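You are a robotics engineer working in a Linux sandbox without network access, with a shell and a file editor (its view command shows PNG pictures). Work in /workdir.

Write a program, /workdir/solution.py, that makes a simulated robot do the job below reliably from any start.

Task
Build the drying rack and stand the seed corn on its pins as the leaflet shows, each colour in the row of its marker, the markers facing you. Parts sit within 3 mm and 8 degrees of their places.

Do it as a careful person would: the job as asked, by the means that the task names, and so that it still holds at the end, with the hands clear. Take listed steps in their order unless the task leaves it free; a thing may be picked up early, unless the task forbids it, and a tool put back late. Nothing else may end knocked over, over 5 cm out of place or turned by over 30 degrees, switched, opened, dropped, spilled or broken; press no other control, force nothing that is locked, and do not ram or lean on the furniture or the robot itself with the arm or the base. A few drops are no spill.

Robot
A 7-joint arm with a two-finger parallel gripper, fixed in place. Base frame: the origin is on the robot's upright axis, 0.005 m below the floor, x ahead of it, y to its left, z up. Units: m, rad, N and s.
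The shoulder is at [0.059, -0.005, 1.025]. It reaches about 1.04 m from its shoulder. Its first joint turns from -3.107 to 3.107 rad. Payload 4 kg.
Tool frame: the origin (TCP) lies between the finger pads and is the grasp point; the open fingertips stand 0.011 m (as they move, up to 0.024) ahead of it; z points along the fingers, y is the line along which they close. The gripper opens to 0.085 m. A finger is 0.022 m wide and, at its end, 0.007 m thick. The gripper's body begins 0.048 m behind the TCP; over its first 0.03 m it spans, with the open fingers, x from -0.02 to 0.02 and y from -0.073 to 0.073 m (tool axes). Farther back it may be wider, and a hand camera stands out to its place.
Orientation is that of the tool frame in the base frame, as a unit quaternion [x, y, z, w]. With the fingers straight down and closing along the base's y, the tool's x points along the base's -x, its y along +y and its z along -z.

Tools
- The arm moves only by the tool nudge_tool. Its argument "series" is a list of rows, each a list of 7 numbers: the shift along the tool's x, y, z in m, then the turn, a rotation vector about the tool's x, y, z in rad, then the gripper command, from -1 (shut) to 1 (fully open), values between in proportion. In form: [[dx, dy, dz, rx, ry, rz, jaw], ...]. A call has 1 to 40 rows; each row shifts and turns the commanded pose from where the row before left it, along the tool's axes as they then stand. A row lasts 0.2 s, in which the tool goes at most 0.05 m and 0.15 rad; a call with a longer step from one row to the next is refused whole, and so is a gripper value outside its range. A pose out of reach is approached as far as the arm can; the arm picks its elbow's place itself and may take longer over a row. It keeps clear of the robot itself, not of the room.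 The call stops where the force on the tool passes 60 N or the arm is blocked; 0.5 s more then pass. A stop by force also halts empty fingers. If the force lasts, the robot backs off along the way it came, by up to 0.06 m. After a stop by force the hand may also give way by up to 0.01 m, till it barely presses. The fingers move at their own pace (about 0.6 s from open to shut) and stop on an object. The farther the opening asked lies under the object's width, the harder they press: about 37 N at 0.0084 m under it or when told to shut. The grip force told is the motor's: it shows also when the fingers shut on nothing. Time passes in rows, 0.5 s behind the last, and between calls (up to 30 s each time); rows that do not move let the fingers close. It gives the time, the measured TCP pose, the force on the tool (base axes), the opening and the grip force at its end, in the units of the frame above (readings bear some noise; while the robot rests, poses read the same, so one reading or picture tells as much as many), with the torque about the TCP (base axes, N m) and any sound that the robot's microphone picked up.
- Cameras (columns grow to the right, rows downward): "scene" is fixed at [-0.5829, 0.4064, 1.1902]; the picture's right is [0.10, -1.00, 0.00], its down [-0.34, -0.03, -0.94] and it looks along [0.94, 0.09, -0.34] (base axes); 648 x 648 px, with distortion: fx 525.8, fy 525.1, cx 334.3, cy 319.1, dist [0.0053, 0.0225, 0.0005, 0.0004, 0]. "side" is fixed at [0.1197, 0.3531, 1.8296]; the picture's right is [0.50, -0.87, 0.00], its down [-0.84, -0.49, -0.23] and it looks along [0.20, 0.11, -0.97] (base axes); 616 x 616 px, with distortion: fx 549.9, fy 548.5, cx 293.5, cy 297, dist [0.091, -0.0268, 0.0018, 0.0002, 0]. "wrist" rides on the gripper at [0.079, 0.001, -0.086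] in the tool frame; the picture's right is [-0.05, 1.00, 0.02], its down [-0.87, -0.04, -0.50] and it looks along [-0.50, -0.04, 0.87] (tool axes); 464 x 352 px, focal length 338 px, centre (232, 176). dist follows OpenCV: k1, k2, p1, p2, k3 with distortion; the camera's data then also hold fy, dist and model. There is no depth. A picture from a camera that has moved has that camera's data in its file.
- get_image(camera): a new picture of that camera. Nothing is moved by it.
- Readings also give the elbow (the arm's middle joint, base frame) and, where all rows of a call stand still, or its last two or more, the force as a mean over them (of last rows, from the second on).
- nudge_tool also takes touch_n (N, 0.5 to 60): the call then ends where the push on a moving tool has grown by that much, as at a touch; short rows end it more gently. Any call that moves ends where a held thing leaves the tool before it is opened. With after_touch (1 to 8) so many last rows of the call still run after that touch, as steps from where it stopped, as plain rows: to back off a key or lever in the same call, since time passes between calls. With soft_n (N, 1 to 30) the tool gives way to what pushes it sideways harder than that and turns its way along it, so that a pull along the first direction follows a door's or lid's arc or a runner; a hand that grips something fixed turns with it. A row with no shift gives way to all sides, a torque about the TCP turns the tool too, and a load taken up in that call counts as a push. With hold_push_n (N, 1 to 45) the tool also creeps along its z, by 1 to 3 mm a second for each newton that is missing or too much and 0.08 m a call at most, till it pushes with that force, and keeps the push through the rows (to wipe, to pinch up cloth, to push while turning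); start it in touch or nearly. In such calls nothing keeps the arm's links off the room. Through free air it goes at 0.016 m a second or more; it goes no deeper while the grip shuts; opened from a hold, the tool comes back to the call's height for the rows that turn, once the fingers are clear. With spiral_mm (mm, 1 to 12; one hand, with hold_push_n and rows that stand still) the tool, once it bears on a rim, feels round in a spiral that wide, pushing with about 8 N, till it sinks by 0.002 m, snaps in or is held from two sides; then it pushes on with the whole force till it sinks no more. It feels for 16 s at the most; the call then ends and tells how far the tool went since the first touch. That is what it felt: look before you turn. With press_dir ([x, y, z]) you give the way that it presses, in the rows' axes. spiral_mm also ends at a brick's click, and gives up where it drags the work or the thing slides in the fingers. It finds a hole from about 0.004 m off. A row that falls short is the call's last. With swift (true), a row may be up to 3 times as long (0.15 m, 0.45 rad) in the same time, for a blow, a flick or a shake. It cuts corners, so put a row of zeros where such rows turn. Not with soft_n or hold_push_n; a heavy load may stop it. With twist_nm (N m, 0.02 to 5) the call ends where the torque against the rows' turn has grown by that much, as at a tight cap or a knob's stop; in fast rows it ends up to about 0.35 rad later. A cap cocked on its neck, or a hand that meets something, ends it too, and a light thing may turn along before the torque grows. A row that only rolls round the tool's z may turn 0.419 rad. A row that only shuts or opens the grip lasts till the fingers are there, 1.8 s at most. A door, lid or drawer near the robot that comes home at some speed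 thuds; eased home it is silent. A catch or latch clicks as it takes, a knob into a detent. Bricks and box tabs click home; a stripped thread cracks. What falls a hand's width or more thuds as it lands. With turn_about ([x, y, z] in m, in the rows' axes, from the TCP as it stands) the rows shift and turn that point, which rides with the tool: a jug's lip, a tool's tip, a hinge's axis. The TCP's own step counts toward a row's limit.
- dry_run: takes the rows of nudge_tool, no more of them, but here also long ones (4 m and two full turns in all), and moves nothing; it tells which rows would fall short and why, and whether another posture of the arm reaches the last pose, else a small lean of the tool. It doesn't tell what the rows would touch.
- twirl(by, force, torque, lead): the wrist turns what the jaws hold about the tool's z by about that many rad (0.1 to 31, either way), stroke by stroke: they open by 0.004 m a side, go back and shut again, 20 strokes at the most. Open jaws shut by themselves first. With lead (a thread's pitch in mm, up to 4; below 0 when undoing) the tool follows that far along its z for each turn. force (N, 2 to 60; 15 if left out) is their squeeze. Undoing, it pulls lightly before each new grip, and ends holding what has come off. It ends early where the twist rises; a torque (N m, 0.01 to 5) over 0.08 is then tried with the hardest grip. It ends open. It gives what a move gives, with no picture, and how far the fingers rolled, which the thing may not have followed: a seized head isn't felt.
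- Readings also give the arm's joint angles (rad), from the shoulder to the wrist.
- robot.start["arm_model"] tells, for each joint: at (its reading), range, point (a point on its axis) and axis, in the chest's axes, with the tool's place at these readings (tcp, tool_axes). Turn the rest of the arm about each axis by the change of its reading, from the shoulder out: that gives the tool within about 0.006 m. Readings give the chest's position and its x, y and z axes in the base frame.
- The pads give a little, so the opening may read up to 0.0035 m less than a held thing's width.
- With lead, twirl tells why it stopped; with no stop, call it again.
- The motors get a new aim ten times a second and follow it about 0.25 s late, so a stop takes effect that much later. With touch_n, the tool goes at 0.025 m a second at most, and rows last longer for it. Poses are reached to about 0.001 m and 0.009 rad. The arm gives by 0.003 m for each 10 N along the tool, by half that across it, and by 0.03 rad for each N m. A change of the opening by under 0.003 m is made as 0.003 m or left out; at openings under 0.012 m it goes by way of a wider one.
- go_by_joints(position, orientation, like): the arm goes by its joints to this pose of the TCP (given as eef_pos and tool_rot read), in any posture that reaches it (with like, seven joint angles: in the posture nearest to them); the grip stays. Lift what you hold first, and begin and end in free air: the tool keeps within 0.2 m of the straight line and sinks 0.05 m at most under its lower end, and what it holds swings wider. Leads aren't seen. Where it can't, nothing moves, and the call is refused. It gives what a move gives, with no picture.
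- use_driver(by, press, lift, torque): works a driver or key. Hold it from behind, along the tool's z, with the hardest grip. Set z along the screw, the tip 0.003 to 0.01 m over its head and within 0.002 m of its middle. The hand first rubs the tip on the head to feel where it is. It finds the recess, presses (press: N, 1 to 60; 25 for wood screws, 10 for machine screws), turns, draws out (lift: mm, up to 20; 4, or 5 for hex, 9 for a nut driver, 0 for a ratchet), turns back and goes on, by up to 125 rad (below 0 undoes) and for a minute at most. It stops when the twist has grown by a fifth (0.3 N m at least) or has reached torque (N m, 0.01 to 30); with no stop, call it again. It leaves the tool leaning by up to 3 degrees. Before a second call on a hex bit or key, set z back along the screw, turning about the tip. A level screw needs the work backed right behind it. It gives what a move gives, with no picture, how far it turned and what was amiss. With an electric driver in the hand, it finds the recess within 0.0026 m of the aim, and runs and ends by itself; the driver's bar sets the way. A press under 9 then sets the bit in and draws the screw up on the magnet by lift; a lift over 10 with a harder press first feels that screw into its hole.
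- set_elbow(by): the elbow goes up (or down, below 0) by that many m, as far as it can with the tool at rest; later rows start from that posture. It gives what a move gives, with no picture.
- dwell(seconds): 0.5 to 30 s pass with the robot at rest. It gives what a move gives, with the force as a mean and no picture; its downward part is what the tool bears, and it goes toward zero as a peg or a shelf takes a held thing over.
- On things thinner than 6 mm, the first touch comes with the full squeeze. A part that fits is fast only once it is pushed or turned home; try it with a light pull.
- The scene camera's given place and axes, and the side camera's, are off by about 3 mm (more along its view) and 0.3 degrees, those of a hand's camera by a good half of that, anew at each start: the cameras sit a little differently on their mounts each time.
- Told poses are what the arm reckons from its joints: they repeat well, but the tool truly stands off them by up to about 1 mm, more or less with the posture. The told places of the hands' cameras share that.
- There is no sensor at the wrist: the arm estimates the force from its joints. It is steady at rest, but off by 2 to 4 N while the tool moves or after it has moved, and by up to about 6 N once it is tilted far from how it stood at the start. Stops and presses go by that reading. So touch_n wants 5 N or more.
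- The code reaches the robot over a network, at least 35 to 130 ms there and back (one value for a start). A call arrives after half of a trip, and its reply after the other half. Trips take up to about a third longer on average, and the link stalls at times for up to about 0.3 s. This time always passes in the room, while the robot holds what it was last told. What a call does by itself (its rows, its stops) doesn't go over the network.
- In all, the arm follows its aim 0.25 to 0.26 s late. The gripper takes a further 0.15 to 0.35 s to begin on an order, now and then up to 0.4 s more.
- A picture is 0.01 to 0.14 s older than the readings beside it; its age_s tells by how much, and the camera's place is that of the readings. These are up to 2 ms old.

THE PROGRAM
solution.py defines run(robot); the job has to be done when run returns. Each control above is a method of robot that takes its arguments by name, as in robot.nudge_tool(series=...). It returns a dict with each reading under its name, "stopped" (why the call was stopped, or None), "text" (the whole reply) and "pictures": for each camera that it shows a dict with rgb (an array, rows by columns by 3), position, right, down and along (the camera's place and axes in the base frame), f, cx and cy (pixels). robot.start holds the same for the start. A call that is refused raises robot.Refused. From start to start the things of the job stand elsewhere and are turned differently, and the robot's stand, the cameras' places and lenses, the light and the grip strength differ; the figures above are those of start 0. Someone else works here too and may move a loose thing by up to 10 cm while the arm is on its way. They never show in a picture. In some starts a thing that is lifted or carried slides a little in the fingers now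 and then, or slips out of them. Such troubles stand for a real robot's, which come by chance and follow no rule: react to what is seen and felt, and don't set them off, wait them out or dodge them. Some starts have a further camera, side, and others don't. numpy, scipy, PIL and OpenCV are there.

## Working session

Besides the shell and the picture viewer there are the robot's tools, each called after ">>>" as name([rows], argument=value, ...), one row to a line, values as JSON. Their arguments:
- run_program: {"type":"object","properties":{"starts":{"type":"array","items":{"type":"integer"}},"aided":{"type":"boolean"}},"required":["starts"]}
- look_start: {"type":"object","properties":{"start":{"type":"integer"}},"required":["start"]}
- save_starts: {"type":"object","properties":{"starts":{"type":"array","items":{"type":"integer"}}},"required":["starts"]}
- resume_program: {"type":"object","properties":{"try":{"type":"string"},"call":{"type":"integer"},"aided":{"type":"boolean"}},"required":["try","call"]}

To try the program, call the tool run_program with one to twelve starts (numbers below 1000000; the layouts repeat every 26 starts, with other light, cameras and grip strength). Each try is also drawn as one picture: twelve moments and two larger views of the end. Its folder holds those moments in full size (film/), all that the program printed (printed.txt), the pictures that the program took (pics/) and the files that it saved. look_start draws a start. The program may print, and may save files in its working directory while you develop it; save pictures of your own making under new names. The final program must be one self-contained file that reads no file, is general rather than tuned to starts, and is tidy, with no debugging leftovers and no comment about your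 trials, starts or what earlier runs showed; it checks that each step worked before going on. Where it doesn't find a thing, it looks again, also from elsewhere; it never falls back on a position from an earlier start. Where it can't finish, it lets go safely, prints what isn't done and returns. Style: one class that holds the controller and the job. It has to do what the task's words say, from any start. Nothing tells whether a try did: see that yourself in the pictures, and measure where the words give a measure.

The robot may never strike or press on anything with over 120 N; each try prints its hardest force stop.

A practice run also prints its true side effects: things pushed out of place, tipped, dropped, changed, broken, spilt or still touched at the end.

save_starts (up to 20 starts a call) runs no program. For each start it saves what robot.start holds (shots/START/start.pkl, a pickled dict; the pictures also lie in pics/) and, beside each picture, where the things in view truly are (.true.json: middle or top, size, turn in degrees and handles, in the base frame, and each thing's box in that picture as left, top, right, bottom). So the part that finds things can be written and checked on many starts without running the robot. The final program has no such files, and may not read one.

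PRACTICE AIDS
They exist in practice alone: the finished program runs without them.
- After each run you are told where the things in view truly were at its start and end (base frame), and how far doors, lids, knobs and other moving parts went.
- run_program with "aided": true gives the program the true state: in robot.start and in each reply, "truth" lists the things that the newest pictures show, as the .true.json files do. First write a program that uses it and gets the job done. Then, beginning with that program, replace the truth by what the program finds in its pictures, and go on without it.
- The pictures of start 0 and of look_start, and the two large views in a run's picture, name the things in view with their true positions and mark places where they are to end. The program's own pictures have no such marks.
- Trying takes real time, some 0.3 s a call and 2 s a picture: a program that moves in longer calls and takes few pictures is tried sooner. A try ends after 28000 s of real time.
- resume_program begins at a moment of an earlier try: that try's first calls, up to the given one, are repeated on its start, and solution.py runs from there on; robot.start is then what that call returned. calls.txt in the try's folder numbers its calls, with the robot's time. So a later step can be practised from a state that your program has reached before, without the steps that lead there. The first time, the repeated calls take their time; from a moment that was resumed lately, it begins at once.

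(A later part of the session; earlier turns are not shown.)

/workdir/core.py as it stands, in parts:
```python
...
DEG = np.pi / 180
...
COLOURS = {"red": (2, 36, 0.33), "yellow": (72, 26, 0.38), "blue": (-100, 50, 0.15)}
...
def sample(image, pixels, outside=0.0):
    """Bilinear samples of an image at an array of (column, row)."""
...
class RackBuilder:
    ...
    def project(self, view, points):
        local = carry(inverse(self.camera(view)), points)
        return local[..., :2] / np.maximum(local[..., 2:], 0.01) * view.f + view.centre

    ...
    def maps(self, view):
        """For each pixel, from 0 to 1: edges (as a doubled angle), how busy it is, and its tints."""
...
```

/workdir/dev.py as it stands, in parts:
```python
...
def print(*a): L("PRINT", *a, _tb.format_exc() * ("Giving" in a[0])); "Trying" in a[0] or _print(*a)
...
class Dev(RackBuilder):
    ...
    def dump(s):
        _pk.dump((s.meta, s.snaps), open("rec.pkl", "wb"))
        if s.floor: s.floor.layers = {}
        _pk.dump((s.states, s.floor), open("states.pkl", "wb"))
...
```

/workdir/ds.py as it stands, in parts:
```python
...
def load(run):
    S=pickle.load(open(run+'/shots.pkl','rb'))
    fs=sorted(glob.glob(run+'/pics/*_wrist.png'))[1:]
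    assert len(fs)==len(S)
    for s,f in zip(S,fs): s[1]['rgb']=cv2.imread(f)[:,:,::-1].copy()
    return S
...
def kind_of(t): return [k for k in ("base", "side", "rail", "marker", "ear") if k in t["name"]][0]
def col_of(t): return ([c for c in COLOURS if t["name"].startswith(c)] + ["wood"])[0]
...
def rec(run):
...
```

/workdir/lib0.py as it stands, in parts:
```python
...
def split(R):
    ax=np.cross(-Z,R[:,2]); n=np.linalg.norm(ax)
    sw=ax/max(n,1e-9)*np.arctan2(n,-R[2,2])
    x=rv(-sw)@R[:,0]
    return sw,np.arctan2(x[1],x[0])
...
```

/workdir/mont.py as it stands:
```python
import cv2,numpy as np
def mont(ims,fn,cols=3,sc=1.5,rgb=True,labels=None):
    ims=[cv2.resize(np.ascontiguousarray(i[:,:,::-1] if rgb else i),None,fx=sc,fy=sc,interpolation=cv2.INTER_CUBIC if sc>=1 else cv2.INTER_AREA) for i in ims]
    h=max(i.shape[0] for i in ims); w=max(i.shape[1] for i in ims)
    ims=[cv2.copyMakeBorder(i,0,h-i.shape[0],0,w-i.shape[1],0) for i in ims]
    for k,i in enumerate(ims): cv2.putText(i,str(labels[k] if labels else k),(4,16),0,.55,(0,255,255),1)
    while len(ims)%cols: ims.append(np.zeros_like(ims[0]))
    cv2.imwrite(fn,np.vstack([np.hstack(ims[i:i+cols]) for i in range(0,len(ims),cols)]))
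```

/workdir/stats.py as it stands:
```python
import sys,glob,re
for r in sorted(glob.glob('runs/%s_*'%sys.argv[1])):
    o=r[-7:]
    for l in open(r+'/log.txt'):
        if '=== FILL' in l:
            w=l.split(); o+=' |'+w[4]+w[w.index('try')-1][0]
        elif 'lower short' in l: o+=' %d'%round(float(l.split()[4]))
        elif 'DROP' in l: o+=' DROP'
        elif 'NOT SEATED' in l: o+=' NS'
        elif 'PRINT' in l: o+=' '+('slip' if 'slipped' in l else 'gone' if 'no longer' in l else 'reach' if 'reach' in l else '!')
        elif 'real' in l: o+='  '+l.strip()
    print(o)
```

>>> run_program(starts=[2028,2030,2035,2036,2037,2038,2040,2041,2044,2046,2047,2049], aided=true)

```text
start 2028: the program ran to its end; ended at 1317 s after 807 calls; force stops 0; side effects: none; picture: runs/023_start2028/film.png
truly, at the start (base frame, m): drying rack base middle [0.312, 0.536, 0.753], turned -129.0 degrees; stepped side middle [0.038, 0.8, 0.795], turned 139.0 degrees; stepped side middle [0.07, 0.773, 0.795], turned 139.0 degrees; pin rail middle [0.104, 0.754, 0.772], turned -136.0 degrees; blue name marker middle [0.438, 0.328, 0.777], turned -72.0 degrees; blue corn ear middle [0.627, 0.378, 0.798], turned -32.0 degrees; blue corn ear middle [0.526, 0.16, 0.79], turned 2.0 degrees; blue corn ear middle [0.445, 0.377, 0.798], turned 4.0 degrees; pin rail middle [0.134, 0.718, 0.772], turned -131.0 degrees; yellow name marker middle [0.507, 0.311, 0.777], turned 17.0 degrees; yellow corn ear middle [0.525, 0.56, 0.76], turned -149.0 degrees; yellow corn ear middle [0.625, 0.226, 0.759], turned -143.0 degrees; yellow corn ear middle [0.49, 0.255, 0.798], turned -11.0 degrees; pin rail middle [0.174, 0.698, 0.772], turned -127.0 degrees; red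 name marker middle [0.597, 0.306, 0.777], turned 175.0 degrees; red corn ear middle [0.452, 0.204, 0.79], turned -19.0 degrees
truly, at the end (base frame, m): drying rack base middle [0.316, 0.529, 0.753], turned -29.0 degrees; stepped side middle [0.203, 0.592, 0.795], turned -29.0 degrees; stepped side middle [0.429, 0.465, 0.795], turned -29.0 degrees; pin rail middle [0.344, 0.577, 0.843], turned -29.0 degrees; blue name marker middle [0.208, 0.525, 0.819], turned 150.0 degrees; blue corn ear middle [0.369, 0.434, 0.84], turned 9.0 degrees; blue corn ear middle [0.315, 0.464, 0.84], turned 133.0 degrees; blue corn ear middle [0.262, 0.495, 0.84], turned 53.0 degrees; pin rail middle [0.316, 0.529, 0.82], turned -29.0 degrees; yellow name marker middle [0.235, 0.574, 0.842], turned -29.0 degrees; yellow corn ear middle [0.396, 0.483, 0.863], turned 90.0 degrees; yellow corn ear middle [0.343, 0.515, 0.863], turned 46.0 degrees; yellow corn ear middle [0.289, 0.544, 0.863], turned 46.0 degrees; pin rail middle [0.288, 0.48, 0.797], turned -29.0 degrees; red name marker middle [0.264, 0.622, 0.865], turned -29.0 degrees; red corn ear middle [0.317, 0.591, 0.886], turned 81.0 degrees
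The rack is built and filled.

start 2030: the program ran to its end; ended at 1201 s after 716 calls; force stops 0; side effects: none; picture: runs/023_start2030/film.png
truly, at the start (base frame, m): drying rack base middle [0.36, 0.476, 0.758], turned 83.0 degrees; stepped side middle [0.008, 0.715, 0.798], turned 145.0 degrees; stepped side middle [0.043, 0.695, 0.798], turned 145.0 degrees; pin rail middle [0.077, 0.678, 0.776], turned -127.0 degrees; red name marker middle [0.592, 0.22, 0.781], turned 71.0 degrees; red corn ear middle [0.675, 0.349, 0.801], turned 111.0 degrees; red corn ear middle [0.547, 0.399, 0.801], turned 35.0 degrees; red corn ear middle [0.745, 0.429, 0.794], turned -145.0 degrees; pin rail middle [0.115, 0.649, 0.776], turned -125.0 degrees; yellow name marker middle [0.56, 0.165, 0.773], turned -60.0 degrees; yellow corn ear middle [0.62, 0.51, 0.794], turned 58.0 degrees; yellow corn ear middle [0.594, 0.312, 0.801], turned -88.0 degrees; yellow corn ear middle [0.662, 0.258, 0.794], turned 17.0 degrees; pin rail middle [0.144, 0.625, 0.776], turned -125.0 degrees; blue name marker middle [0.453, 0.246, 0.773], turned 12.0 degrees; blue corn ear middle [0.68, 0.527, 0.764], turned -42.0 degrees
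truly, at the end (base frame, m): drying rack base middle [0.354, 0.481, 0.758], turned 149.0 degrees; stepped side middle [0.246, 0.546, 0.798], turned -31.0 degrees; stepped side middle [0.463, 0.416, 0.798], turned -31.0 degrees; pin rail middle [0.327, 0.435, 0.8], turned 149.0 degrees; red name marker middle [0.25, 0.481, 0.822], turned -31.0 degrees; red corn ear middle [0.353, 0.42, 0.842], turned -155.0 degrees; red corn ear middle [0.301, 0.451, 0.842], turned 97.0 degrees; red corn ear middle [0.403, 0.389, 0.842], turned -70.0 degrees; pin rail middle [0.354, 0.482, 0.822], turned 149.0 degrees; yellow name marker middle [0.277, 0.528, 0.844], turned 149.0 degrees; yellow corn ear middle [0.431, 0.435, 0.865], turned 89.0 degrees; yellow corn ear middle [0.328, 0.498, 0.865], turned -26.0 degrees; yellow corn ear middle [0.38, 0.467, 0.865], turned -178.0 degrees; pin rail middle [0.382, 0.528, 0.845], turned 149.0 degrees; blue name marker middle [0.305, 0.574, 0.867], turned 149.0 degrees; blue corn ear middle [0.46, 0.482, 0.887], turned 28.0 degrees
The rack is built and filled.

start 2035: the program ran to its end; ended at 1303 s after 777 calls; force stops 0; side effects: none; picture: runs/023_start2035/film.png
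truly, at the start (base frame, m): drying rack base middle [0.469, 0.342, 0.749], turned 29.0 degrees; stepped side middle [0.327, 0.652, 0.792], turned 107.0 degrees; stepped side middle [0.34, 0.611, 0.792], turned 107.0 degrees; pin rail middle [0.353, 0.569, 0.768], turned -163.0 degrees; blue name marker middle [0.528, 0.052, 0.774], turned -122.0 degrees; blue corn ear middle [0.737, 0.062, 0.795], turned -86.0 degrees; blue corn ear middle [0.815, 0.04, 0.795], turned 80.0 degrees; blue corn ear middle [0.585, 0.105, 0.795], turned 150.0 degrees; pin rail middle [0.371, 0.536, 0.768], turned -162.0 degrees; yellow name marker middle [0.646, 0.062, 0.774], turned 103.0 degrees; yellow corn ear middle [0.667, 0.229, 0.788], turned -6.0 degrees; yellow corn ear middle [0.7, -0.065, 0.788], turned 30.0 degrees; yellow corn ear middle [0.618, -0.003, 0.795], turned -17.0 degrees; pin rail middle [0.386, 0.491, 0.768], turned -160.0 degrees; red name marker middle [0.666, -0.127, 0.749], turned -165.0 degrees; red corn ear middle [0.506, 0.009, 0.788], turned 150.0 degrees
truly, at the end (base frame, m): drying rack base middle [0.46, 0.282, 0.749], turned -55.0 degrees; stepped side middle [0.383, 0.391, 0.792], turned -55.0 degrees; stepped side middle [0.537, 0.174, 0.792], turned -55.0 degrees; pin rail middle [0.46, 0.283, 0.818], turned 125.0 degrees; blue name marker middle [0.359, 0.327, 0.817], turned 125.0 degrees; blue corn ear middle [0.431, 0.224, 0.839], turned -59.0 degrees; blue corn ear middle [0.467, 0.171, 0.839], turned 120.0 degrees; blue corn ear middle [0.396, 0.275, 0.839], turned -157.0 degrees; pin rail middle [0.507, 0.316, 0.841], turned 125.0 degrees; yellow name marker middle [0.405, 0.36, 0.841], turned -53.0 degrees; yellow corn ear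 middle [0.478, 0.257, 0.863], turned 19.0 degrees; yellow corn ear middle [0.441, 0.309, 0.863], turned 83.0 degrees; yellow corn ear middle [0.514, 0.206, 0.863], turned 82.0 degrees; pin rail middle [0.414, 0.249, 0.794], turned 125.0 degrees; red name marker middle [0.453, 0.394, 0.864], turned 125.0 degrees; red corn ear middle [0.489, 0.342, 0.886], turned 142.0 degrees
The rack is built and filled.

start 2036: the program ran to its end; ended at 7293 s after 3482 calls; force stops 0; side effects: seed red1 on the floor; seed red2 on the floor; picture: runs/023_start2036/film.png
truly, at the start (base frame, m): drying rack base middle [0.328, 0.465, 0.742], turned -41.0 degrees; stepped side middle [0.052, 0.724, 0.785], turned 139.0 degrees; stepped side middle [0.084, 0.696, 0.785], turned 139.0 degrees; pin rail middle [0.126, 0.665, 0.761], turned 51.0 degrees; red name marker middle [0.426, 0.102, 0.758], turned 117.0 degrees; red corn ear middle [0.66, 0.098, 0.748], turned 39.0 degrees; red corn ear middle [0.465, 0.318, 0.78], turned -56.0 degrees; red corn ear middle [0.661, 0.231, 0.788], turned 88.0 degrees; pin rail middle [0.15, 0.638, 0.761], turned 49.0 degrees; yellow name marker middle [0.483, 0.106, 0.766], turned 39.0 degrees; yellow corn ear middle [0.578, 0.389, 0.78], turned -120.0 degrees; yellow corn ear middle [0.587, 0.18, 0.788], turned -94.0 degrees; yellow corn ear middle [0.554, 0.014, 0.748], turned 54.0 degrees; pin rail middle [0.176, 0.607, 0.761], turned -128.0 degrees; blue name marker middle [0.415, 0.186, 0.766], turned -10.0 degrees; blue corn ear middle [0.627, 0.358, 0.78], turned -134.0 degrees
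truly, at the end (base frame, m): drying rack base middle [0.327, 0.467, 0.742], turned -41.0 degrees; stepped side middle [0.226, 0.556, 0.785], turned -41.0 degrees; stepped side middle [0.429, 0.378, 0.785], turned -41.0 degrees; pin rail middle [0.328, 0.467, 0.811], turned 139.0 degrees; red name marker middle [0.226, 0.511, 0.776], turned -10.0 degrees; red corn ear middle [0.465, 0.582, 0.748], turned 38.0 degrees; red corn ear middle [-0.252, 0.007, 0.008], turned 78.0 degrees; red corn ear middle [0.195, 0.425, 0.008], turned -92.0 degrees; pin rail middle [0.365, 0.511, 0.835], turned -41.0 degrees; yellow name marker middle [0.256, 0.531, 0.834], turned -40.0 degrees; yellow corn ear middle [0.352, 0.446, 0.856], turned -82.0 degrees; yellow corn ear middle [0.303, 0.488, 0.856], turned -45.0 degrees; yellow corn ear middle [0.399, 0.403, 0.856], turned -94.0 degrees; pin rail middle [0.289, 0.424, 0.787], turned 139.0 degrees; blue name marker middle [0.293, 0.575, 0.858], turned -46.0 degrees; blue corn ear middle [0.389, 0.49, 0.88], turned 64.0 degrees
Not in place: red marker, red ear, red ear, red ear

start 2037: the program ran to its end; ended at 1407 s after 807 calls; force stops 0; side effects: none; picture: runs/023_start2037/film.png
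truly, at the start (base frame, m): drying rack base middle [0.304, 0.453, 0.749], turned 59.0 degrees; stepped side middle [-0.044, 0.686, 0.792], turned 138.0 degrees; stepped side middle [-0.012, 0.658, 0.792], turned 138.0 degrees; pin rail middle [0.022, 0.641, 0.768], turned -138.0 degrees; red name marker middle [0.646, 0.158, 0.749], turned 57.0 degrees; red corn ear middle [0.653, 0.306, 0.795], turned 122.0 degrees; red corn ear middle [0.505, 0.356, 0.795], turned 37.0 degrees; red corn ear middle [0.419, 0.18, 0.787], turned -146.0 degrees; pin rail middle [0.052, 0.6, 0.768], turned -132.0 degrees; yellow name marker middle [0.474, 0.155, 0.765], turned -151.0 degrees; yellow corn ear middle [0.557, 0.485, 0.787], turned -155.0 degrees; yellow corn ear middle [0.53, 0.211, 0.795], turned 32.0 degrees; yellow corn ear middle [0.549, 0.12, 0.787], turned 75.0 degrees; pin rail middle [0.089, 0.576, 0.768], turned -128.0 degrees; blue name marker middle [0.431, 0.24, 0.773], turned 67.0 degrees; blue corn ear middle [0.572, 0.363, 0.795], turned -82.0 degrees
truly, at the end (base frame, m): drying rack base middle [0.305, 0.452, 0.749], turned 155.0 degrees; stepped side middle [0.185, 0.51, 0.792], turned -26.0 degrees; stepped side middle [0.424, 0.395, 0.792], turned -25.0 degrees; pin rail middle [0.28, 0.401, 0.794], turned 155.0 degrees; red name marker middle [0.195, 0.441, 0.817], turned 154.0 degrees; red corn ear middle [0.308, 0.387, 0.838], turned -101.0 degrees; red corn ear middle [0.366, 0.36, 0.838], turned 85.0 degrees; red corn ear middle [0.252, 0.414, 0.838], turned -83.0 degrees; pin rail middle [0.305, 0.452, 0.817], turned 154.0 degrees; yellow name marker middle [0.22, 0.493, 0.84], turned -25.0 degrees; yellow corn ear middle [0.39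, 0.411, 0.862], turned -153.0 degrees; yellow corn ear middle [0.276, 0.466, 0.862], turned 94.0 degrees; yellow corn ear middle [0.333, 0.438, 0.862], turned -146.0 degrees; pin rail middle [0.329, 0.504, 0.841], turned 154.0 degrees; blue name marker middle [0.244, 0.544, 0.864], turned -25.0 degrees; blue corn ear middle [0.357, 0.491, 0.886], turned -78.0 degrees
The rack is built and filled.

start 2038: the program ran to its end; ended at 974 s after 593 calls; force stops 0; side effects: none; picture: runs/023_start2038/film.png
truly, at the start (base frame, m): drying rack base middle [0.347, 0.513, 0.745], turned -30.0 degrees; stepped side middle [0.056, 0.759, 0.785], turned 135.0 degrees; stepped side middle [0.084, 0.73, 0.785], turned 135.0 degrees; pin rail middle [0.111, 0.688, 0.762], turned 32.0 degrees; red name marker middle [0.477, 0.102, 0.76], turned -170.0 degrees; red corn ear middle [0.727, 0.31, 0.781], turned 55.0 degrees; red corn ear middle [0.507, 0.364, 0.788], turned 31.0 degrees; red corn ear middle [0.503, 0.253, 0.788], turned 78.0 degrees; pin rail middle [0.037, 0.791, 0.755], turned 46.0 degrees; yellow name marker middle [0.446, 0.208, 0.768], turned 126.0 degrees; yellow corn ear middle [0.576, 0.457, 0.781], turned -16.0 degrees; yellow corn ear middle [0.411, 0.159, 0.781], turned 99.0 degrees; yellow corn ear middle [0.613, 0.241, 0.788], turned 31.0 degrees; pin rail middle [0.168, 0.638, 0.762], turned -134.0 degrees; blue name marker middle [0.366, 0.224, 0.76], turned 78.0 degrees; blue corn ear middle [0.677, 0.358, 0.781], turned 7.0 degrees
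truly, at the end (base frame, m): drying rack base middle [0.347, 0.514, 0.744], turned -30.0 degrees; stepped side middle [0.236, 0.577, 0.785], turned -30.0 degrees; stepped side middle [0.458, 0.451, 0.785], turned -30.0 degrees; pin rail middle [0.347, 0.513, 0.81], turned 150.0 degrees; red name marker middle [0.241, 0.511, 0.809], turned 150.0 degrees; red corn ear middle [0.398, 0.421, 0.83], turned 128.0 degrees; red corn ear middle [0.346, 0.452, 0.83], turned 165.0 degrees; red corn ear middle [0.293, 0.482, 0.83], turned 137.0 degrees; pin rail middle [0.374, 0.561, 0.832], turned 150.0 degrees; yellow name marker middle [0.269, 0.558, 0.832], turned -30.0 degrees; yellow corn ear middle [0.374, 0.498, 0.853], turned -1.0 degrees; yellow corn ear middle [0.426, 0.468, 0.853], turned 84.0 degrees; yellow corn ear middle [0.32, 0.528, 0.853], turned 90.0 degrees; pin rail middle [0.32, 0.466, 0.787], turned 150.0 degrees; blue name marker middle [0.295, 0.606, 0.855], turned -30.0 degrees; blue corn ear middle [0.452, 0.517, 0.875], turned -24.0 degrees
The rack is built and filled.

start 2040: the program ran to its end; ended at 1100 s after 701 calls; force stops 0; side effects: none; picture: runs/023_start2040/film.png
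truly, at the start (base frame, m): drying rack base middle [0.389, 0.358, 0.74], turned -158.0 degrees; stepped side middle [0.186, 0.737, 0.781], turned 124.0 degrees; stepped side middle [0.21, 0.703, 0.781], turned 124.0 degrees; pin rail middle [0.233, 0.678, 0.758], turned -143.0 degrees; red name marker middle [0.573, 0.137, 0.763], turned 18.0 degrees; red corn ear middle [0.653, 0.088, 0.784], turned 99.0 degrees; red corn ear middle [0.542, 0.206, 0.784], turned 159.0 degrees; red corn ear middle [0.49, 0.099, 0.784], turned 80.0 degrees; pin rail middle [0.261, 0.638, 0.758], turned -141.0 degrees; yellow name marker middle [0.446, 0.084, 0.763], turned 78.0 degrees; yellow corn ear middle [0.579, 0.245, 0.784], turned 87.0 degrees; yellow corn ear middle [0.614, 0.068, 0.784], turned 90.0 degrees; yellow corn ear middle [0.508, 0.057, 0.784], turned -54.0 degrees; pin rail middle [0.317, 0.574, 0.756], turned -166.0 degrees; blue name marker middle [0.36, 0.152, 0.756], turned 140.0 degrees; blue corn ear middle [0.748, 0.248, 0.777], turned 165.0 degrees
truly, at the end (base frame, m): drying rack base middle [0.382, 0.377, 0.74], turned 137.0 degrees; stepped side middle [0.288, 0.466, 0.781], turned -43.0 degrees; stepped side middle [0.476, 0.288, 0.781], turned -43.0 degrees; pin rail middle [0.382, 0.377, 0.806], turned -43.0 degrees; red name marker middle [0.276, 0.4, 0.805], turned -43.0 degrees; red corn ear middle [0.366, 0.317, 0.827], turned -81.0 degrees; red corn ear middle [0.321, 0.357, 0.827], turned -148.0 degrees; red corn ear middle [0.411, 0.274, 0.827], turned 49.0 degrees; pin rail middle [0.344, 0.337, 0.783], turned 137.0 degrees; yellow name marker middle [0.316, 0.441, 0.828], turned 137.0 degrees; yellow corn ear middle [0.449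, 0.314, 0.85], turned 148.0 degrees; yellow corn ear middle [0.405, 0.355, 0.85], turned 119.0 degrees; yellow corn ear middle [0.361, 0.398, 0.85], turned 2.0 degrees; pin rail middle [0.421, 0.417, 0.829], turned 137.0 degrees; blue name marker middle [0.354, 0.48, 0.851], turned 136.0 degrees; blue corn ear middle [0.487, 0.353, 0.873], turned -136.0 degrees
The rack is built and filled.

start 2041: the program ran to its end; ended at 1164 s after 702 calls; force stops 0; side effects: none; picture: runs/023_start2041/film.png
truly, at the start (base frame, m): drying rack base middle [0.353, 0.396, 0.757], turned -28.0 degrees; stepped side middle [0.045, 0.62, 0.797], turned 154.0 degrees; stepped side middle [0.081, 0.603, 0.797], turned 154.0 degrees; pin rail middle [0.113, 0.584, 0.775], turned -116.0 degrees; red name marker middle [0.582, 0.165, 0.78], turned 50.0 degrees; red corn ear middle [0.69, 0.2, 0.8], turned -36.0 degrees; red corn ear middle [0.48, 0.205, 0.8], turned -155.0 degrees; red corn ear middle [0.505, 0.114, 0.793], turned -136.0 degrees; pin rail middle [0.151, 0.562, 0.775], turned -117.0 degrees; yellow name marker middle [0.564, 0.066, 0.772], turned 17.0 degrees; yellow corn ear middle [0.587, 0.373, 0.793], turned 160.0 degrees; yellow corn ear middle [0.761, 0.31, 0.793], turned -112.0 degrees; yellow corn ear middle [0.731, 0.107, 0.762], turned -166.0 degrees; pin rail middle [0.194, 0.557, 0.775], turned -119.0 degrees; blue name marker middle [0.426, 0.183, 0.772], turned 69.0 degrees; blue corn ear middle [0.678, 0.268, 0.8], turned 126.0 degrees
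truly, at the end (base frame, m): drying rack base middle [0.353, 0.395, 0.757], turned -28.0 degrees; stepped side middle [0.241, 0.455, 0.797], turned -28.0 degrees; stepped side middle [0.464, 0.335, 0.797], turned -28.0 degrees; pin rail middle [0.328, 0.347, 0.799], turned 152.0 degrees; red name marker middle [0.249, 0.389, 0.821], turned -28.0 degrees; red corn ear middle [0.407, 0.304, 0.842], turned -28.0 degrees; red corn ear middle [0.301, 0.361, 0.842], turned -87.0 degrees; red corn ear middle [0.354, 0.332, 0.842], turned -125.0 degrees; pin rail middle [0.378, 0.443, 0.844], turned 152.0 degrees; yellow name marker middle [0.273, 0.437, 0.844], turned -28.0 degrees; yellow corn ear middle [0.326, 0.409, 0.864], turned -132.0 degrees; yellow corn ear middle [0.379, 0.38, 0.864], turned -58.0 degrees; yellow corn ear middle [0.432, 0.352, 0.864], turned 92.0 degrees; pin rail middle [0.353, 0.395, 0.821], turned 152.0 degrees; blue name marker middle [0.299, 0.486, 0.866], turned -23.0 degrees; blue corn ear middle [0.458, 0.4, 0.887], turned -149.0 degrees
The rack is built and filled.

start 2044: the program ran to its end; ended at 1404 s after 847 calls; force stops 0; side effects: none; picture: runs/023_start2044/film.png
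truly, at the start (base frame, m): drying rack base middle [0.277, 0.505, 0.753], turned -138.0 degrees; stepped side middle [-0.038, 0.761, 0.793], turned 136.0 degrees; stepped side middle [-0.009, 0.733, 0.793], turned 136.0 degrees; pin rail middle [0.011, 0.7, 0.771], turned -131.0 degrees; blue name marker middle [0.361, 0.282, 0.768], turned 154.0 degrees; blue corn ear middle [0.589, 0.508, 0.789], turned -154.0 degrees; blue corn ear middle [0.445, 0.362, 0.797], turned 142.0 degrees; blue corn ear middle [0.354, 0.411, 0.767], turned -107.0 degrees; pin rail middle [0.051, 0.675, 0.771], turned -134.0 degrees; yellow name marker middle [0.427, 0.298, 0.776], turned 101.0 degrees; yellow corn ear middle [0.505, 0.548, 0.789], turned 0.0 degrees; yellow corn ear middle [0.408, 0.242, 0.789], turned -138.0 degrees; yellow corn ear middle [0.528, 0.301, 0.797], turned 71.0 degrees; pin rail middle [0.091, 0.651, 0.771], turned -137.0 degrees; red name marker middle [0.456, 0.161, 0.752], turned 171.0 degrees; red corn ear middle [0.62, 0.363, 0.797], turned 120.0 degrees
truly, at the end (base frame, m): drying rack base middle [0.31, 0.577, 0.753], turned 157.0 degrees; stepped side middle [0.193, 0.628, 0.793], turned -23.0 degrees; stepped side middle [0.427, 0.527, 0.793], turned -23.0 degrees; pin rail middle [0.332, 0.628, 0.84], turned -23.0 degrees; blue name marker middle [0.206, 0.563, 0.817], turned 156.0 degrees; blue corn ear middle [0.316, 0.515, 0.838], turned -138.0 degrees; blue corn ear middle [0.261, 0.54, 0.838], turned -158.0 degrees; blue corn ear middle [0.371, 0.491, 0.838], turned -60.0 degrees; pin rail middle [0.289, 0.527, 0.795], turned 156.0 degrees; yellow name marker middle [0.228, 0.613, 0.84], turned 157.0 degrees; yellow corn ear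 middle [0.393, 0.541, 0.861], turned -15.0 degrees; yellow corn ear middle [0.337, 0.565, 0.861], turned -93.0 degrees; yellow corn ear middle [0.283, 0.589, 0.861], turned 131.0 degrees; pin rail middle [0.31, 0.577, 0.818], turned 157.0 degrees; red name marker middle [0.249, 0.664, 0.863], turned -24.0 degrees; red corn ear middle [0.416, 0.592, 0.883], turned -104.0 degrees
While setting a part down: the arm did not get to its goal.
While setting a part down: the arm did not get to its goal.
The rack is built and filled.

start 2046: the program ran to its end; ended at 1443 s after 882 calls; force stops 0; side effects: none; picture: runs/023_start2046/film.png
truly, at the start (base frame, m): drying rack base middle [0.361, 0.517, 0.753], turned 37.0 degrees; stepped side middle [0.165, 0.772, 0.793], turned 123.0 degrees; stepped side middle [0.187, 0.738, 0.793], turned 123.0 degrees; pin rail middle [0.215, 0.711, 0.771], turned -149.0 degrees; red name marker middle [0.589, 0.117, 0.768], turned -143.0 degrees; red corn ear middle [0.518, 0.063, 0.789], turned -80.0 degrees; red corn ear middle [0.566, 0.343, 0.796], turned -102.0 degrees; red corn ear middle [0.666, 0.204, 0.796], turned -165.0 degrees; pin rail middle [0.234, 0.679, 0.771], turned -146.0 degrees; yellow name marker middle [0.494, 0.122, 0.768], turned 75.0 degrees; yellow corn ear middle [0.623, 0.384, 0.796], turned -4.0 degrees; yellow corn ear middle [0.763, 0.28, 0.789], turned 174.0 degrees; yellow corn ear middle [0.533, 0.165, 0.796], turned 137.0 degrees; pin rail middle [0.256, 0.642, 0.771], turned -149.0 degrees; blue name marker middle [0.461, 0.233, 0.776], turned 21.0 degrees; blue corn ear middle [0.738, 0.333, 0.789], turned 45.0 degrees
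truly, at the end (base frame, m): drying rack base middle [0.393, 0.471, 0.753], turned -28.0 degrees; stepped side middle [0.281, 0.529, 0.793], turned -28.0 degrees; stepped side middle [0.504, 0.412, 0.793], turned -28.0 degrees; pin rail middle [0.418, 0.519, 0.84], turned 152.0 degrees; red name marker middle [0.288, 0.464, 0.817], turned 152.0 degrees; red corn ear middle [0.342, 0.437, 0.838], turned 57.0 degrees; red corn ear middle [0.394, 0.408, 0.838], turned -55.0 degrees; red corn ear middle [0.446, 0.38, 0.838], turned -148.0 degrees; pin rail middle [0.393, 0.471, 0.817], turned -28.0 degrees; yellow name marker middle [0.313, 0.513, 0.839], turned -27.0 degrees; yellow corn ear middle [0.42, 0.457, 0.86], turned 30.0 degrees; yellow corn ear middle [0.471, 0.429, 0.86], turned -74.0 degrees; yellow corn ear middle [0.366, 0.485, 0.86], turned -162.0 degrees; pin rail middle [0.368, 0.423, 0.795], turned 152.0 degrees; blue name marker middle [0.339, 0.56, 0.862], turned -28.0 degrees; blue corn ear middle [0.497, 0.477, 0.882], turned 169.0 degrees
The rack is built and filled.

start 2047: the program ran to its end; ended at 1497 s after 901 calls; force stops 0; side effects: none; picture: runs/023_start2047/film.png
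truly, at the start (base frame, m): drying rack base middle [0.515, 0.283, 0.743], turned -72.0 degrees; stepped side middle [0.26, 0.613, 0.785], turned 117.0 degrees; stepped side middle [0.279, 0.576, 0.785], turned 117.0 degrees; pin rail middle [0.299, 0.537, 0.761], turned -153.0 degrees; blue name marker middle [0.463, 0.081, 0.743], turned -136.0 degrees; blue corn ear middle [0.735, 0.075, 0.788], turned -71.0 degrees; blue corn ear middle [0.773, -0.087, 0.749], turned 19.0 degrees; blue corn ear middle [0.535, 0.057, 0.788], turned 132.0 degrees; pin rail middle [0.317, 0.508, 0.761], turned -153.0 degrees; yellow name marker middle [0.564, -0.154, 0.759], turned 113.0 degrees; yellow corn ear middle [0.721, 0.189, 0.78], turned 61.0 degrees; yellow corn ear middle [0.686, 0.043, 0.788], turned -87.0 degrees; yellow corn ear middle [0.812, 0.025, 0.78], turned -150.0 degrees; pin rail middle [0.336, 0.463, 0.761], turned -153.0 degrees; red name marker middle [0.62, -0.096, 0.767], turned 35.0 degrees; red corn ear middle [0.575, -0.039, 0.788], turned -120.0 degrees
truly, at the end (base frame, m): drying rack base middle [0.514, 0.282, 0.743], turned -72.0 degrees; stepped side middle [0.473, 0.406, 0.785], turned -72.0 degrees; stepped side middle [0.554, 0.158, 0.785], turned -72.0 degrees; pin rail middle [0.513, 0.282, 0.81], turned 108.0 degrees; blue name marker middle [0.431, 0.352, 0.809], turned 107.0 degrees; blue corn ear middle [0.45, 0.293, 0.83], turned -160.0 degrees; blue corn ear middle [0.489, 0.176, 0.83], turned -135.0 degrees; blue corn ear middle [0.469, 0.235, 0.83], turned -163.0 degrees; pin rail middle [0.566, 0.299, 0.833], turned 108.0 degrees; yellow name marker middle [0.484, 0.37, 0.832], turned -72.0 degrees; yellow corn ear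 middle [0.522, 0.252, 0.854], turned 62.0 degrees; yellow corn ear middle [0.505, 0.311, 0.854], turned -86.0 degrees; yellow corn ear middle [0.541, 0.193, 0.854], turned -60.0 degrees; pin rail middle [0.46, 0.264, 0.787], turned 108.0 degrees; red name marker middle [0.538, 0.387, 0.856], turned -72.0 degrees; red corn ear middle [0.595, 0.212, 0.877], turned -134.0 degrees
While setting a part down: the blue ear slipped out of the fingers.
The rack is built and filled.

start 2049: the program ran to its end; ended at 996 s after 635 calls; force stops 0; side effects: none; picture: runs/023_start2049/film.png
truly, at the start (base frame, m): drying rack base middle [0.591, 0.226, 0.747], turned -174.0 degrees; stepped side middle [0.546, 0.606, 0.788], turned 96.0 degrees; stepped side middle [0.551, 0.565, 0.788], turned 96.0 degrees; pin rail middle [0.555, 0.523, 0.765], turned -174.0 degrees; blue name marker middle [0.517, 0.022, 0.763], turned -3.0 degrees; blue corn ear middle [0.831, -0.028, 0.783], turned -154.0 degrees; blue corn ear middle [0.501, -0.205, 0.783], turned 134.0 degrees; blue corn ear middle [0.505, -0.033, 0.791], turned 138.0 degrees; pin rail middle [0.553, 0.484, 0.765], turned -170.0 degrees; yellow name marker middle [0.583, -0.072, 0.77], turned -74.0 degrees; yellow corn ear middle [0.737, 0.025, 0.791], turned -138.0 degrees; yellow corn ear middle [0.564, -0.12, 0.791], turned -89.0 degrees; yellow corn ear middle [0.625, -0.158, 0.791], turned -94.0 degrees; pin rail middle [0.601, 0.424, 0.765], turned 179.0 degrees; red name marker middle [0.48, -0.108, 0.763], turned -111.0 degrees; red corn ear middle [0.566, -0.201, 0.783], turned -163.0 degrees
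truly, at the end (base frame, m): drying rack base middle [0.588, 0.221, 0.747], turned 110.0 degrees; stepped side middle [0.543, 0.341, 0.788], turned -70.0 degrees; stepped side middle [0.633, 0.101, 0.788], turned -70.0 degrees; pin rail middle [0.639, 0.241, 0.835], turned 110.0 degrees; blue name marker middle [0.505, 0.287, 0.812], turned -69.0 degrees; blue corn ear middle [0.568, 0.116, 0.833], turned -98.0 degrees; blue corn ear middle [0.547, 0.173, 0.833], turned -107.0 degrees; blue corn ear middle [0.526, 0.23, 0.833], turned -165.0 degrees; pin rail middle [0.588, 0.221, 0.812], turned 110.0 degrees; yellow name marker middle [0.556, 0.307, 0.835], turned 111.0 degrees; yellow corn ear middle [0.62, 0.136, 0.855], turned -21.0 degrees; yellow corn ear middle [0.598, 0.192, 0.855], turned -32.0 degrees; yellow corn ear middle [0.577, 0.25, 0.855], turned -36.0 degrees; pin rail middle [0.537, 0.202, 0.79], turned 110.0 degrees; red name marker middle [0.608, 0.326, 0.857], turned 110.0 degrees; red corn ear middle [0.65, 0.213, 0.878], turned -134.0 degrees
The rack is built and filled.
```

```bash
cd /workdir; python3 stats.py 023 | sed -E 's/ \|[0-9]+[srme] -?[0-3]( \|[0-9]+[srme] -?[0-3])+ \|/ .. |/g' | cut -c1-900
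```

```text
art2028 .. |3r slip .. |11e slip .. |13e slip |13e 0 |13e 5 NS |10e |14e 1 |15e 1 NS |10e |16e 1 NS |10e !  807 1317s real 1444 cpu 165
art2030 .. |15e 1 NS |7m NS 2 |16e 2 !  716 1201s real 1293 cpu 123
art2035 |0s 7 0 .. |9e 2 NS |5m NS 2 .. |16e 1 !  777 1303s real 1327 cpu 121
art2036 .. |3r 5 5 5 .. |14e 2 NS |14e NS gone |14e NS 2 NS |14e NS gone |14e NS 2 NS |14e NS gone -3 NS NS NS NS NS |6m NS 5 NS |2r NS 2 |7m |11e |12e |13e |14e |15e 0 NS NS |14e NS gone |14e NS 1 NS |14e |15e 5 NS NS NS |7m -1 |7m 6 |7m 2 |14e reach NS |7m reach NS |2r 28 29 30 28 30 31 28 31 31 28 29 27 ! -6 |2r 28 30 30 29 31 32 30 32 32 27 27 27 ! -6 |2r 26 27 26 1 NS |2r NS 25 26 26 1 NS |2r NS 24 25 24 24 6 2 NS |2r NS 24 25 25 3 3 3 NS |2r NS 25 26 26 1 NS |2r NS 23 24 24 16 9 5 NS |2r NS 23 24 23 20 20 20 20 20 21 -1 NS |2r NS 25 25 24 24 24 24 24 24 23 21 6 1 NS |2r NS 24 24 24 23 22 20 23 22 21 1 NS |2r NS 23 24 22 21 21 20 20 20 20 3 4 4 NS |2r NS 23 23 22 21 20 21 21 20 21 -2 NS |2r NS 23 24 23 -1 NS |2r NS 22 12 6 NS |2r NS 0 |7m ! |7m ! |7m gone |7m ! |7m gone |7m ! |7m ! |7m gone |7m ! |7m gone |7m ! |14e reach |14e gone |14e ! |15e gone |15e ! |15e gone |15e ! |15e gone 
art2037 0 .. |7m slip .. |16e 1 !  807 1407s real 1486 cpu 176
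art2038 .. |16e 3 !  593 974s real 1060 cpu 100
art2040 |0s 1 |1s slip .. |4r 3 1 .. |11e 4 .. |16e 0 !  701 1100s real 1217 cpu 116
art2041 .. |2r 4 4 3 NS |2r NS 7 4 1 .. |6m 2 NS |5m NS 1 .. |16e 2 NS |7m NS 1 !  702 1163s real 1233 cpu 103
art2044 |0s -1 |1s -1 NS |1s NS 2 .. |5m ! ! ! .. |16e 1 !  840 1404s real 1442 cpu 135
art2046 |0s 0 NS |0s |1s -1 NS NS |0s |1s .. |10e ! .. |13e reach |13e reach |13e reach .. |16e 2 !  882 1443s real 1508 cpu 195
art2047 .. |6m 2 NS |2r |7m 0 |7m slip |7m slip |7m slip .. |14e 26 26 ! 25 |14e 25 25 ! slip .. |16e 1 !  901 1497s real 1545 cpu 175
art2049 .. |16e 3 !  635 996s real 1030 cpu 97
```

```bash
cd /workdir && cat > brief.sh <<'E'
#!/bin/bash
# brief.sh RUN "pattern" lines : log from the pattern on, without the routine fits and ok seats
awk -v p="$2" '$0~p{f=1} f' runs/$1/log.txt | grep -v " refit \| seat .* ok " | head -${3:-40} | cut -c1-${4:-200}
E
chmod +x brief.sh; ./brief.sh 023_start2036 "FILL 14" 75
```

```text
502 887s === FILL 14 red ear try 1 s#38
510 900s pick s#39 red ear [660.9 230.4 741.0 | yaw -29.93 tilt 0.01] sure 0.77 cost 0.0 gap 40/12 lean 0/0 strain 0.0/0.0 [ 0.  0. 58.]
519 918s   held w 31.6 31.7
522 925s   hold f#763 v130 foot [0. 0. 0.] rot 0.0 TRUE[ 0.2 -0.5 -0.1] t0 -> TRUE[ 0.2 -0.5 -0.1] t0
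525 932s   lower short 1.7 xy [ 0.2 -1.2] F [-2.1, -0.9, -0.4] 
533 944s   seat red ear NOT SEATED [-0.3 -0.6 -0.9 | yaw 60.00 tilt 0.70] f#775 v132 0.70
533 944s === FILL 14 red ear try 2 s#40
546 960s hunt s#41 ear red 2 v133-138 [] MISSING
546 960s hunt s#42 ear red 2 v133-138 [] MISSING
583 1030s hunt s#43 ear red 1 v139-156 [] MISSING
583 1030s hunt s#44 ear red 1 v139-156 [] MISSING
583 1030s   seat red ear NOT SEATED [0.5 -0.9 -0.2 | yaw 60.02 tilt 0.05] f#1451 v135 0.77
596 1069s hunt s#45 ear red 2 v157-162 [] MISSING
596 1069s hunt s#46 ear red 2 v157-162 [] MISSING
596 1069s pick s#47 red ear [265.0 440.2 784.5 | yaw 19.09 tilt 0.11] sure 0.54 cost 0.0 gap 12/12 lean 0/0 strain 0.0/0.0 [ 0.  0. 58.]
601 1098s PRINT Trying again: the red ear is no longer where it was. 
614 1114s hunt s#48 ear red 2 v164-169 [] MISSING
614 1114s hunt s#49 ear red 2 v164-169 [] MISSING
618 1138s === FILL 14 red ear try 3 s#50
631 1153s hunt s#51 ear red 2 v172-177 [] MISSING
631 1153s hunt s#52 ear red 2 v172-177 [] MISSING
631 1153s   seat red ear NOT SEATED [0.3 -0.6 -0.4 | yaw 59.97 tilt 0.24] f#2608 v174 0.79
644 1190s hunt s#53 ear red 2 v178-183 [] MISSING
644 1190s hunt s#54 ear red 2 v178-183 [] MISSING
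644 1190s pick s#55 red ear [265.1 440.5 784.4 | yaw 19.09 tilt 0.12] sure 0.52 cost 0.0 gap 12/12 lean 0/0 strain 0.0/0.0 [ 0.  0. 58.]
653 1225s   held w 31.6 31.7
656 1227s   hold f#2991 v185 foot [0. 0. 0.] rot 0.0 TRUE[-0.4 -0.4 -0.7] t0 -> TRUE[-0.4 -0.4 -0.7] t0
659 1234s   lower short 1.6 xy [-0.3  0.4] F [0.5, -1.1, -1.3] 
667 1246s   seat red ear NOT SEATED [-0.1 -0.1 -0.5 | yaw 60.00 tilt 0.57] f#3003 v187 0.72
667 1246s === FILL 14 red ear try 4 s#56
680 1262s hunt s#57 ear red 2 v188-193 [] MISSING
680 1262s hunt s#58 ear red 2 v188-193 [] MISSING
680 1262s   seat red ear NOT SEATED [0.4 -0.0 -0.1 | yaw 60.00 tilt 0.09] f#3391 v190 0.81
693 1299s hunt s#59 ear red 2 v194-199 [] MISSING
693 1299s hunt s#60 ear red 2 v194-199 [] MISSING
693 1299s pick s#61 red ear [265.1 441.1 784.1 | yaw 19.08 tilt 0.26] sure 0.55 cost 0.0 gap 12/12 lean 0/0 strain 0.0/0.0 [ 0.  0. 58.]
698 1327s PRINT Trying again: the red ear is no longer where it was. 
711 1343s hunt s#62 ear red 2 v201-206 [] MISSING
711 1343s hunt s#63 ear red 2 v201-206 [] MISSING
715 1367s === FILL 14 red ear try 5 s#64
728 1384s hunt s#65 ear red 2 v209-214 [] MISSING
728 1384s hunt s#66 ear red 2 v209-214 [] MISSING
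728 1384s   seat red ear NOT SEATED [0.5 -0.3 0.1 | yaw 59.97 tilt 0.18] f#4564 v211 0.78
741 1418s hunt s#67 ear red 2 v215-220 [] MISSING
741 1418s hunt s#68 ear red 2 v215-220 [] MISSING
741 1418s pick s#69 red ear [265.0 441.1 784.3 | yaw 19.08 tilt 0.18] sure 0.53 cost 0.0 gap 12/12 lean 0/0 strain 0.0/0.0 [ 0.  0. 58.]
750 1454s   held w 31.2 32.0
753 1456s   hold f#4944 v222 foot [0. 0. 0.] rot 0.0 TRUE[-0.3 -0.2 -0.2] t1 -> TRUE[-0.3 -0.2 -0.2] t1
756 1462s   lower short 1.7 xy [-0.4 -0.2] F [0.3, -0.9, -1.4] 
764 1474s   seat red ear NOT SEATED [0.4 -0.7 -0.4 | yaw 60.00 tilt 0.33] f#4956 v224 0.73
764 1474s === FILL 14 red ear try 6 s#70
777 1493s hunt s#71 ear red 2 v225-230 [] MISSING
777 1493s hunt s#72 ear red 2 v225-230 [] MISSING
777 1493s   seat red ear NOT SEATED [0.2 -0.2 -0.2 | yaw 59.97 tilt 0.37] f#5329 v227 0.81
790 1527s hunt s#73 ear red 2 v231-236 [] MISSING
790 1527s hunt s#74 ear red 2 v231-236 [] MISSING
829 1591s hunt s#75 ear red 2 v237-254 [] MISSING
829 1591s hunt s#76 ear red 2 v237-254 ['0.60'] MISSING
836 1624s pick s#77 red ear [464.3 317.6 732.9 | yaw -29.55 tilt 0.02] sure 0.63 cost 0.0 gap 20/12 lean 0/0 strain 0.0/0.0 [ 0.  0. 58.]
845 1642s   held w 31.6 31.7
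848 1646s   hold f#6133 v259 foot [0. 0. 0.] rot 0.0 TRUE[7.5 1.5 1.4] t40 -> TRUE[7.5 1.5 1.4] t40
848 1646s   f#6133 track_rack base v259 0.36 d [-0.4 -0.1 -0. ] [ 0.  -0.   0.1] TRUE[-0.5 -0.5 -0.1] t0
848 1646s PRINT Trying again: the rack is no longer where it was. 
851 1652s   hold f#6134 v260 foot [0. 0. 0.] rot 0.0 TRUE[7.6 0.7 1.2] t40 -> TRUE[7.6 0.7 1.2] t40
854 1658s   lower short -3.0 xy [ 0.9 -0. ] F [-1.8, -2.5, -1.9] 
862 1672s   seat yellow marker NOT SEATED [-2.8 4.2 1.8 | yaw -3.23 tilt 2.24] f#6136 v262 0.61
862 1672s   seat red marker NOT SEATED [-1.5 8.6 1.8 | yaw -9.87 tilt 1.21] f#6137 v262 0.35
862 1672s   seat yellow ear NOT SEATED [-0.4 6.9 -1.9 | yaw 60.03 tilt 2.21] f#6141 v262 0.48
862 1672s   seat yellow ear NOT SEATED [0.5 5.9 -4.1 | yaw 45.01 tilt 1.43] f#6142 v262 0.45
862 1672s   seat yellow ear NOT SEATED [-3.3 3.3 -5.2 | yaw -105.04 tilt 1.53] f#6143 v262 0.42
862 1672s === FILL 6 yellow marker try 2 s#78
876 1689s hunt s#79 ear red 2 v263-268 ['0.82L'] MISSING
876 1689s hunt s#80 ear yellow 2 v263-268 [] MISSING
876 1689s hunt s#81 marker red 1 v263-268 [] MISSING
876 1689s hunt s#82 ear red 1 v263-268 ['0.75L'] 
```

```bash
cd /workdir && export OMP_NUM_THREADS=1 && grep "hunt" runs/023_start2036/log.txt | head -14 | cut -c1-100; cat > t_hue.py <<'E'
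from ds import *
import sys
# hue/depth of true ears and markers, in survey and last views, for all aided runs
D={}
for r in sorted(glob.glob('runs/01[1-8]_*')+glob.glob('runs/02[013]_*')):
    try:
        b,V,snaps=rec(r); st=pickle.loads(snaps[-1]['state']); b.white=st['white']
    except Exception as e: continue
    key=r.split('start')[1]
    if key in D or V.count<30: continue
    S={}
    for i in range(9,23):
        v=V[i]
        for t in v.truth or []:
            k=kind_of(t)
            if k in('ear','marker'):
                c=np.array(t['centre'])+(0.012*Z if k=='marker' and t['tilt']<5 else 0); u=b.project(v,c)+np.array(list(product((-4,-2,0,2,4),repeat=2)))*(1 if k=='ear' else .4)
                if sample(v.free,u).min()>.99: S.setdefault((k,col_of(t)),[]).append(sample(v.rgb,u))
    D[key]=(b.white,{k:np.vstack(x) for k,x in S.items()},r)
pickle.dump(D,open('hue.pkl','wb'))
E
python3 t_hue.py; cat > t_hue2.py <<'E'
from ds import *
D=pickle.load(open('hue.pkl','rb')); print(len(D))
def hd(px,w):
    r,g,b=np.log((px+8)/(w+8)).T; a,c=np.median(r-g),np.median(g-b); return np.arctan2(c,a)/DEG,np.hypot(a,c)
for k in product(('ear','marker'),COLOURS):
    H={s:hd(d[1][k],d[0]) for s,d in D.items() if k in d[1]}
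    o=sorted(H,key=lambda s:H[s][0]); p=sorted(H,key=lambda s:H[s][1])
    print(k,COLOURS[k[1]],'hue',*['%s:%.0f'%(s,H[s][0]) for s in o[:3]+[o[len(o)//2]]+o[-4:]],'| depth',*['%s:%.2f'%(s,H[s][1]) for s in p[:3]+[p[len(p)//2]]+p[-1:]])
print(D['2036'][0],{k:np.median(x,0) for k,x in D['2036'][1].items()})
b,V,snaps=rec('runs/023_start2036'); b.white=D['2036'][0]
cv2.imwrite('v/a.png',np.hstack([x for i in (132,135) for x in (V[i].raw,(b.maps(V[i])['red'][...,None]*[255,255,255]).astype('u1'))])[:,:,::-1])
E
python3 t_hue2.py
```

```text
55 86s hunt s#0 leaflet white 1 v9-24 ['0.93'] 
55 86s hunt s#1 ear red 3 v9-22 ['0.83', '0.82L'] MISSING
55 86s hunt s#2 ear yellow 3 v9-22 ['0.93', '0.92L', '0.91'] 
55 86s hunt s#3 ear blue 3 v9-22 ['0.85', '0.84', '0.83'] 
55 86s hunt s#4 side wood 2 v9-22 ['0.79', '0.77'] 
55 86s hunt s#5 rail wood 3 v9-22 ['0.88', '0.88', '0.87'] 
55 86s hunt s#6 marker red 1 v9-22 ['0.86'] 
55 86s hunt s#7 marker yellow 1 v9-22 ['0.86'] 
55 86s hunt s#8 marker blue 1 v9-22 ['0.82'] 
55 86s hunt s#9 ear red 1 v9-22 ['0.66'] 
546 960s hunt s#41 ear red 2 v133-138 [] MISSING
546 960s hunt s#42 ear red 2 v133-138 [] MISSING
583 1030s hunt s#43 ear red 1 v139-156 [] MISSING
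583 1030s hunt s#44 ear red 1 v139-156 [] MISSING
63
('ear', 'red') (2, 36, 0.33) hue 52:-4 38:-3 55:-3 58:10 2036:25 45:27 53:28 54:29 | depth 45:0.63 67:0.65 2044:0.67 40:0.77 53:1.05
('ear', 'yellow') (72, 26, 0.38) hue 38:67 52:68 42:70 67:74 35:79 2028:79 2036:80 54:80 | depth 2041:0.63 42:0.75 38:0.76 45:0.91 72:1.26
('ear', 'blue') (-100, 50, 0.15) hue 2030:-112 28:-107 2037:-105 61:-98 2049:-92 53:-91 83:-91 51:-91 | depth 65:0.27 83:0.27 2041:0.28 71:0.33 80:0.49
('marker', 'red') (2, 36, 0.33) hue 47:-11 52:-11 65:-11 50:-1 82:13 51:13 36:14 77:19 | depth 43:0.70 70:0.74 65:0.74 42:0.85 60:1.09
('marker', 'yellow') (72, 26, 0.38) hue 38:68 65:69 26:70 68:76 54:81 2049:81 80:81 77:83 | depth 71:0.51 2030:0.57 47:0.61 38:0.90 2028:1.39
('marker', 'blue') (-100, 50, 0.15) hue 66:-113 52:-112 47:-112 67:-106 41:-100 43:-99 51:-98 82:-98 | depth 26:0.35 83:0.36 71:0.36 39:0.44 44:0.52
[205.4  191.08 170.19] {('marker', 'red'): array([124.4 ,  42.8 ,  29.39], dtype=float32), ('ear', 'red'): array([130.07,  50.2 ,  28.41], dtype=float32), ('marker', 'yellow'): array([202.94, 146.58,  36.37], dtype=float32), ('ear', 'yellow'): array([179.43, 132.91,  30.02], dtype=float32), ('ear', 'blue'): array([60.16, 59.21, 79.19], dtype=float32), ('marker', 'blue'): array([57.64, 57.73, 75.65], dtype=float32)}
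```

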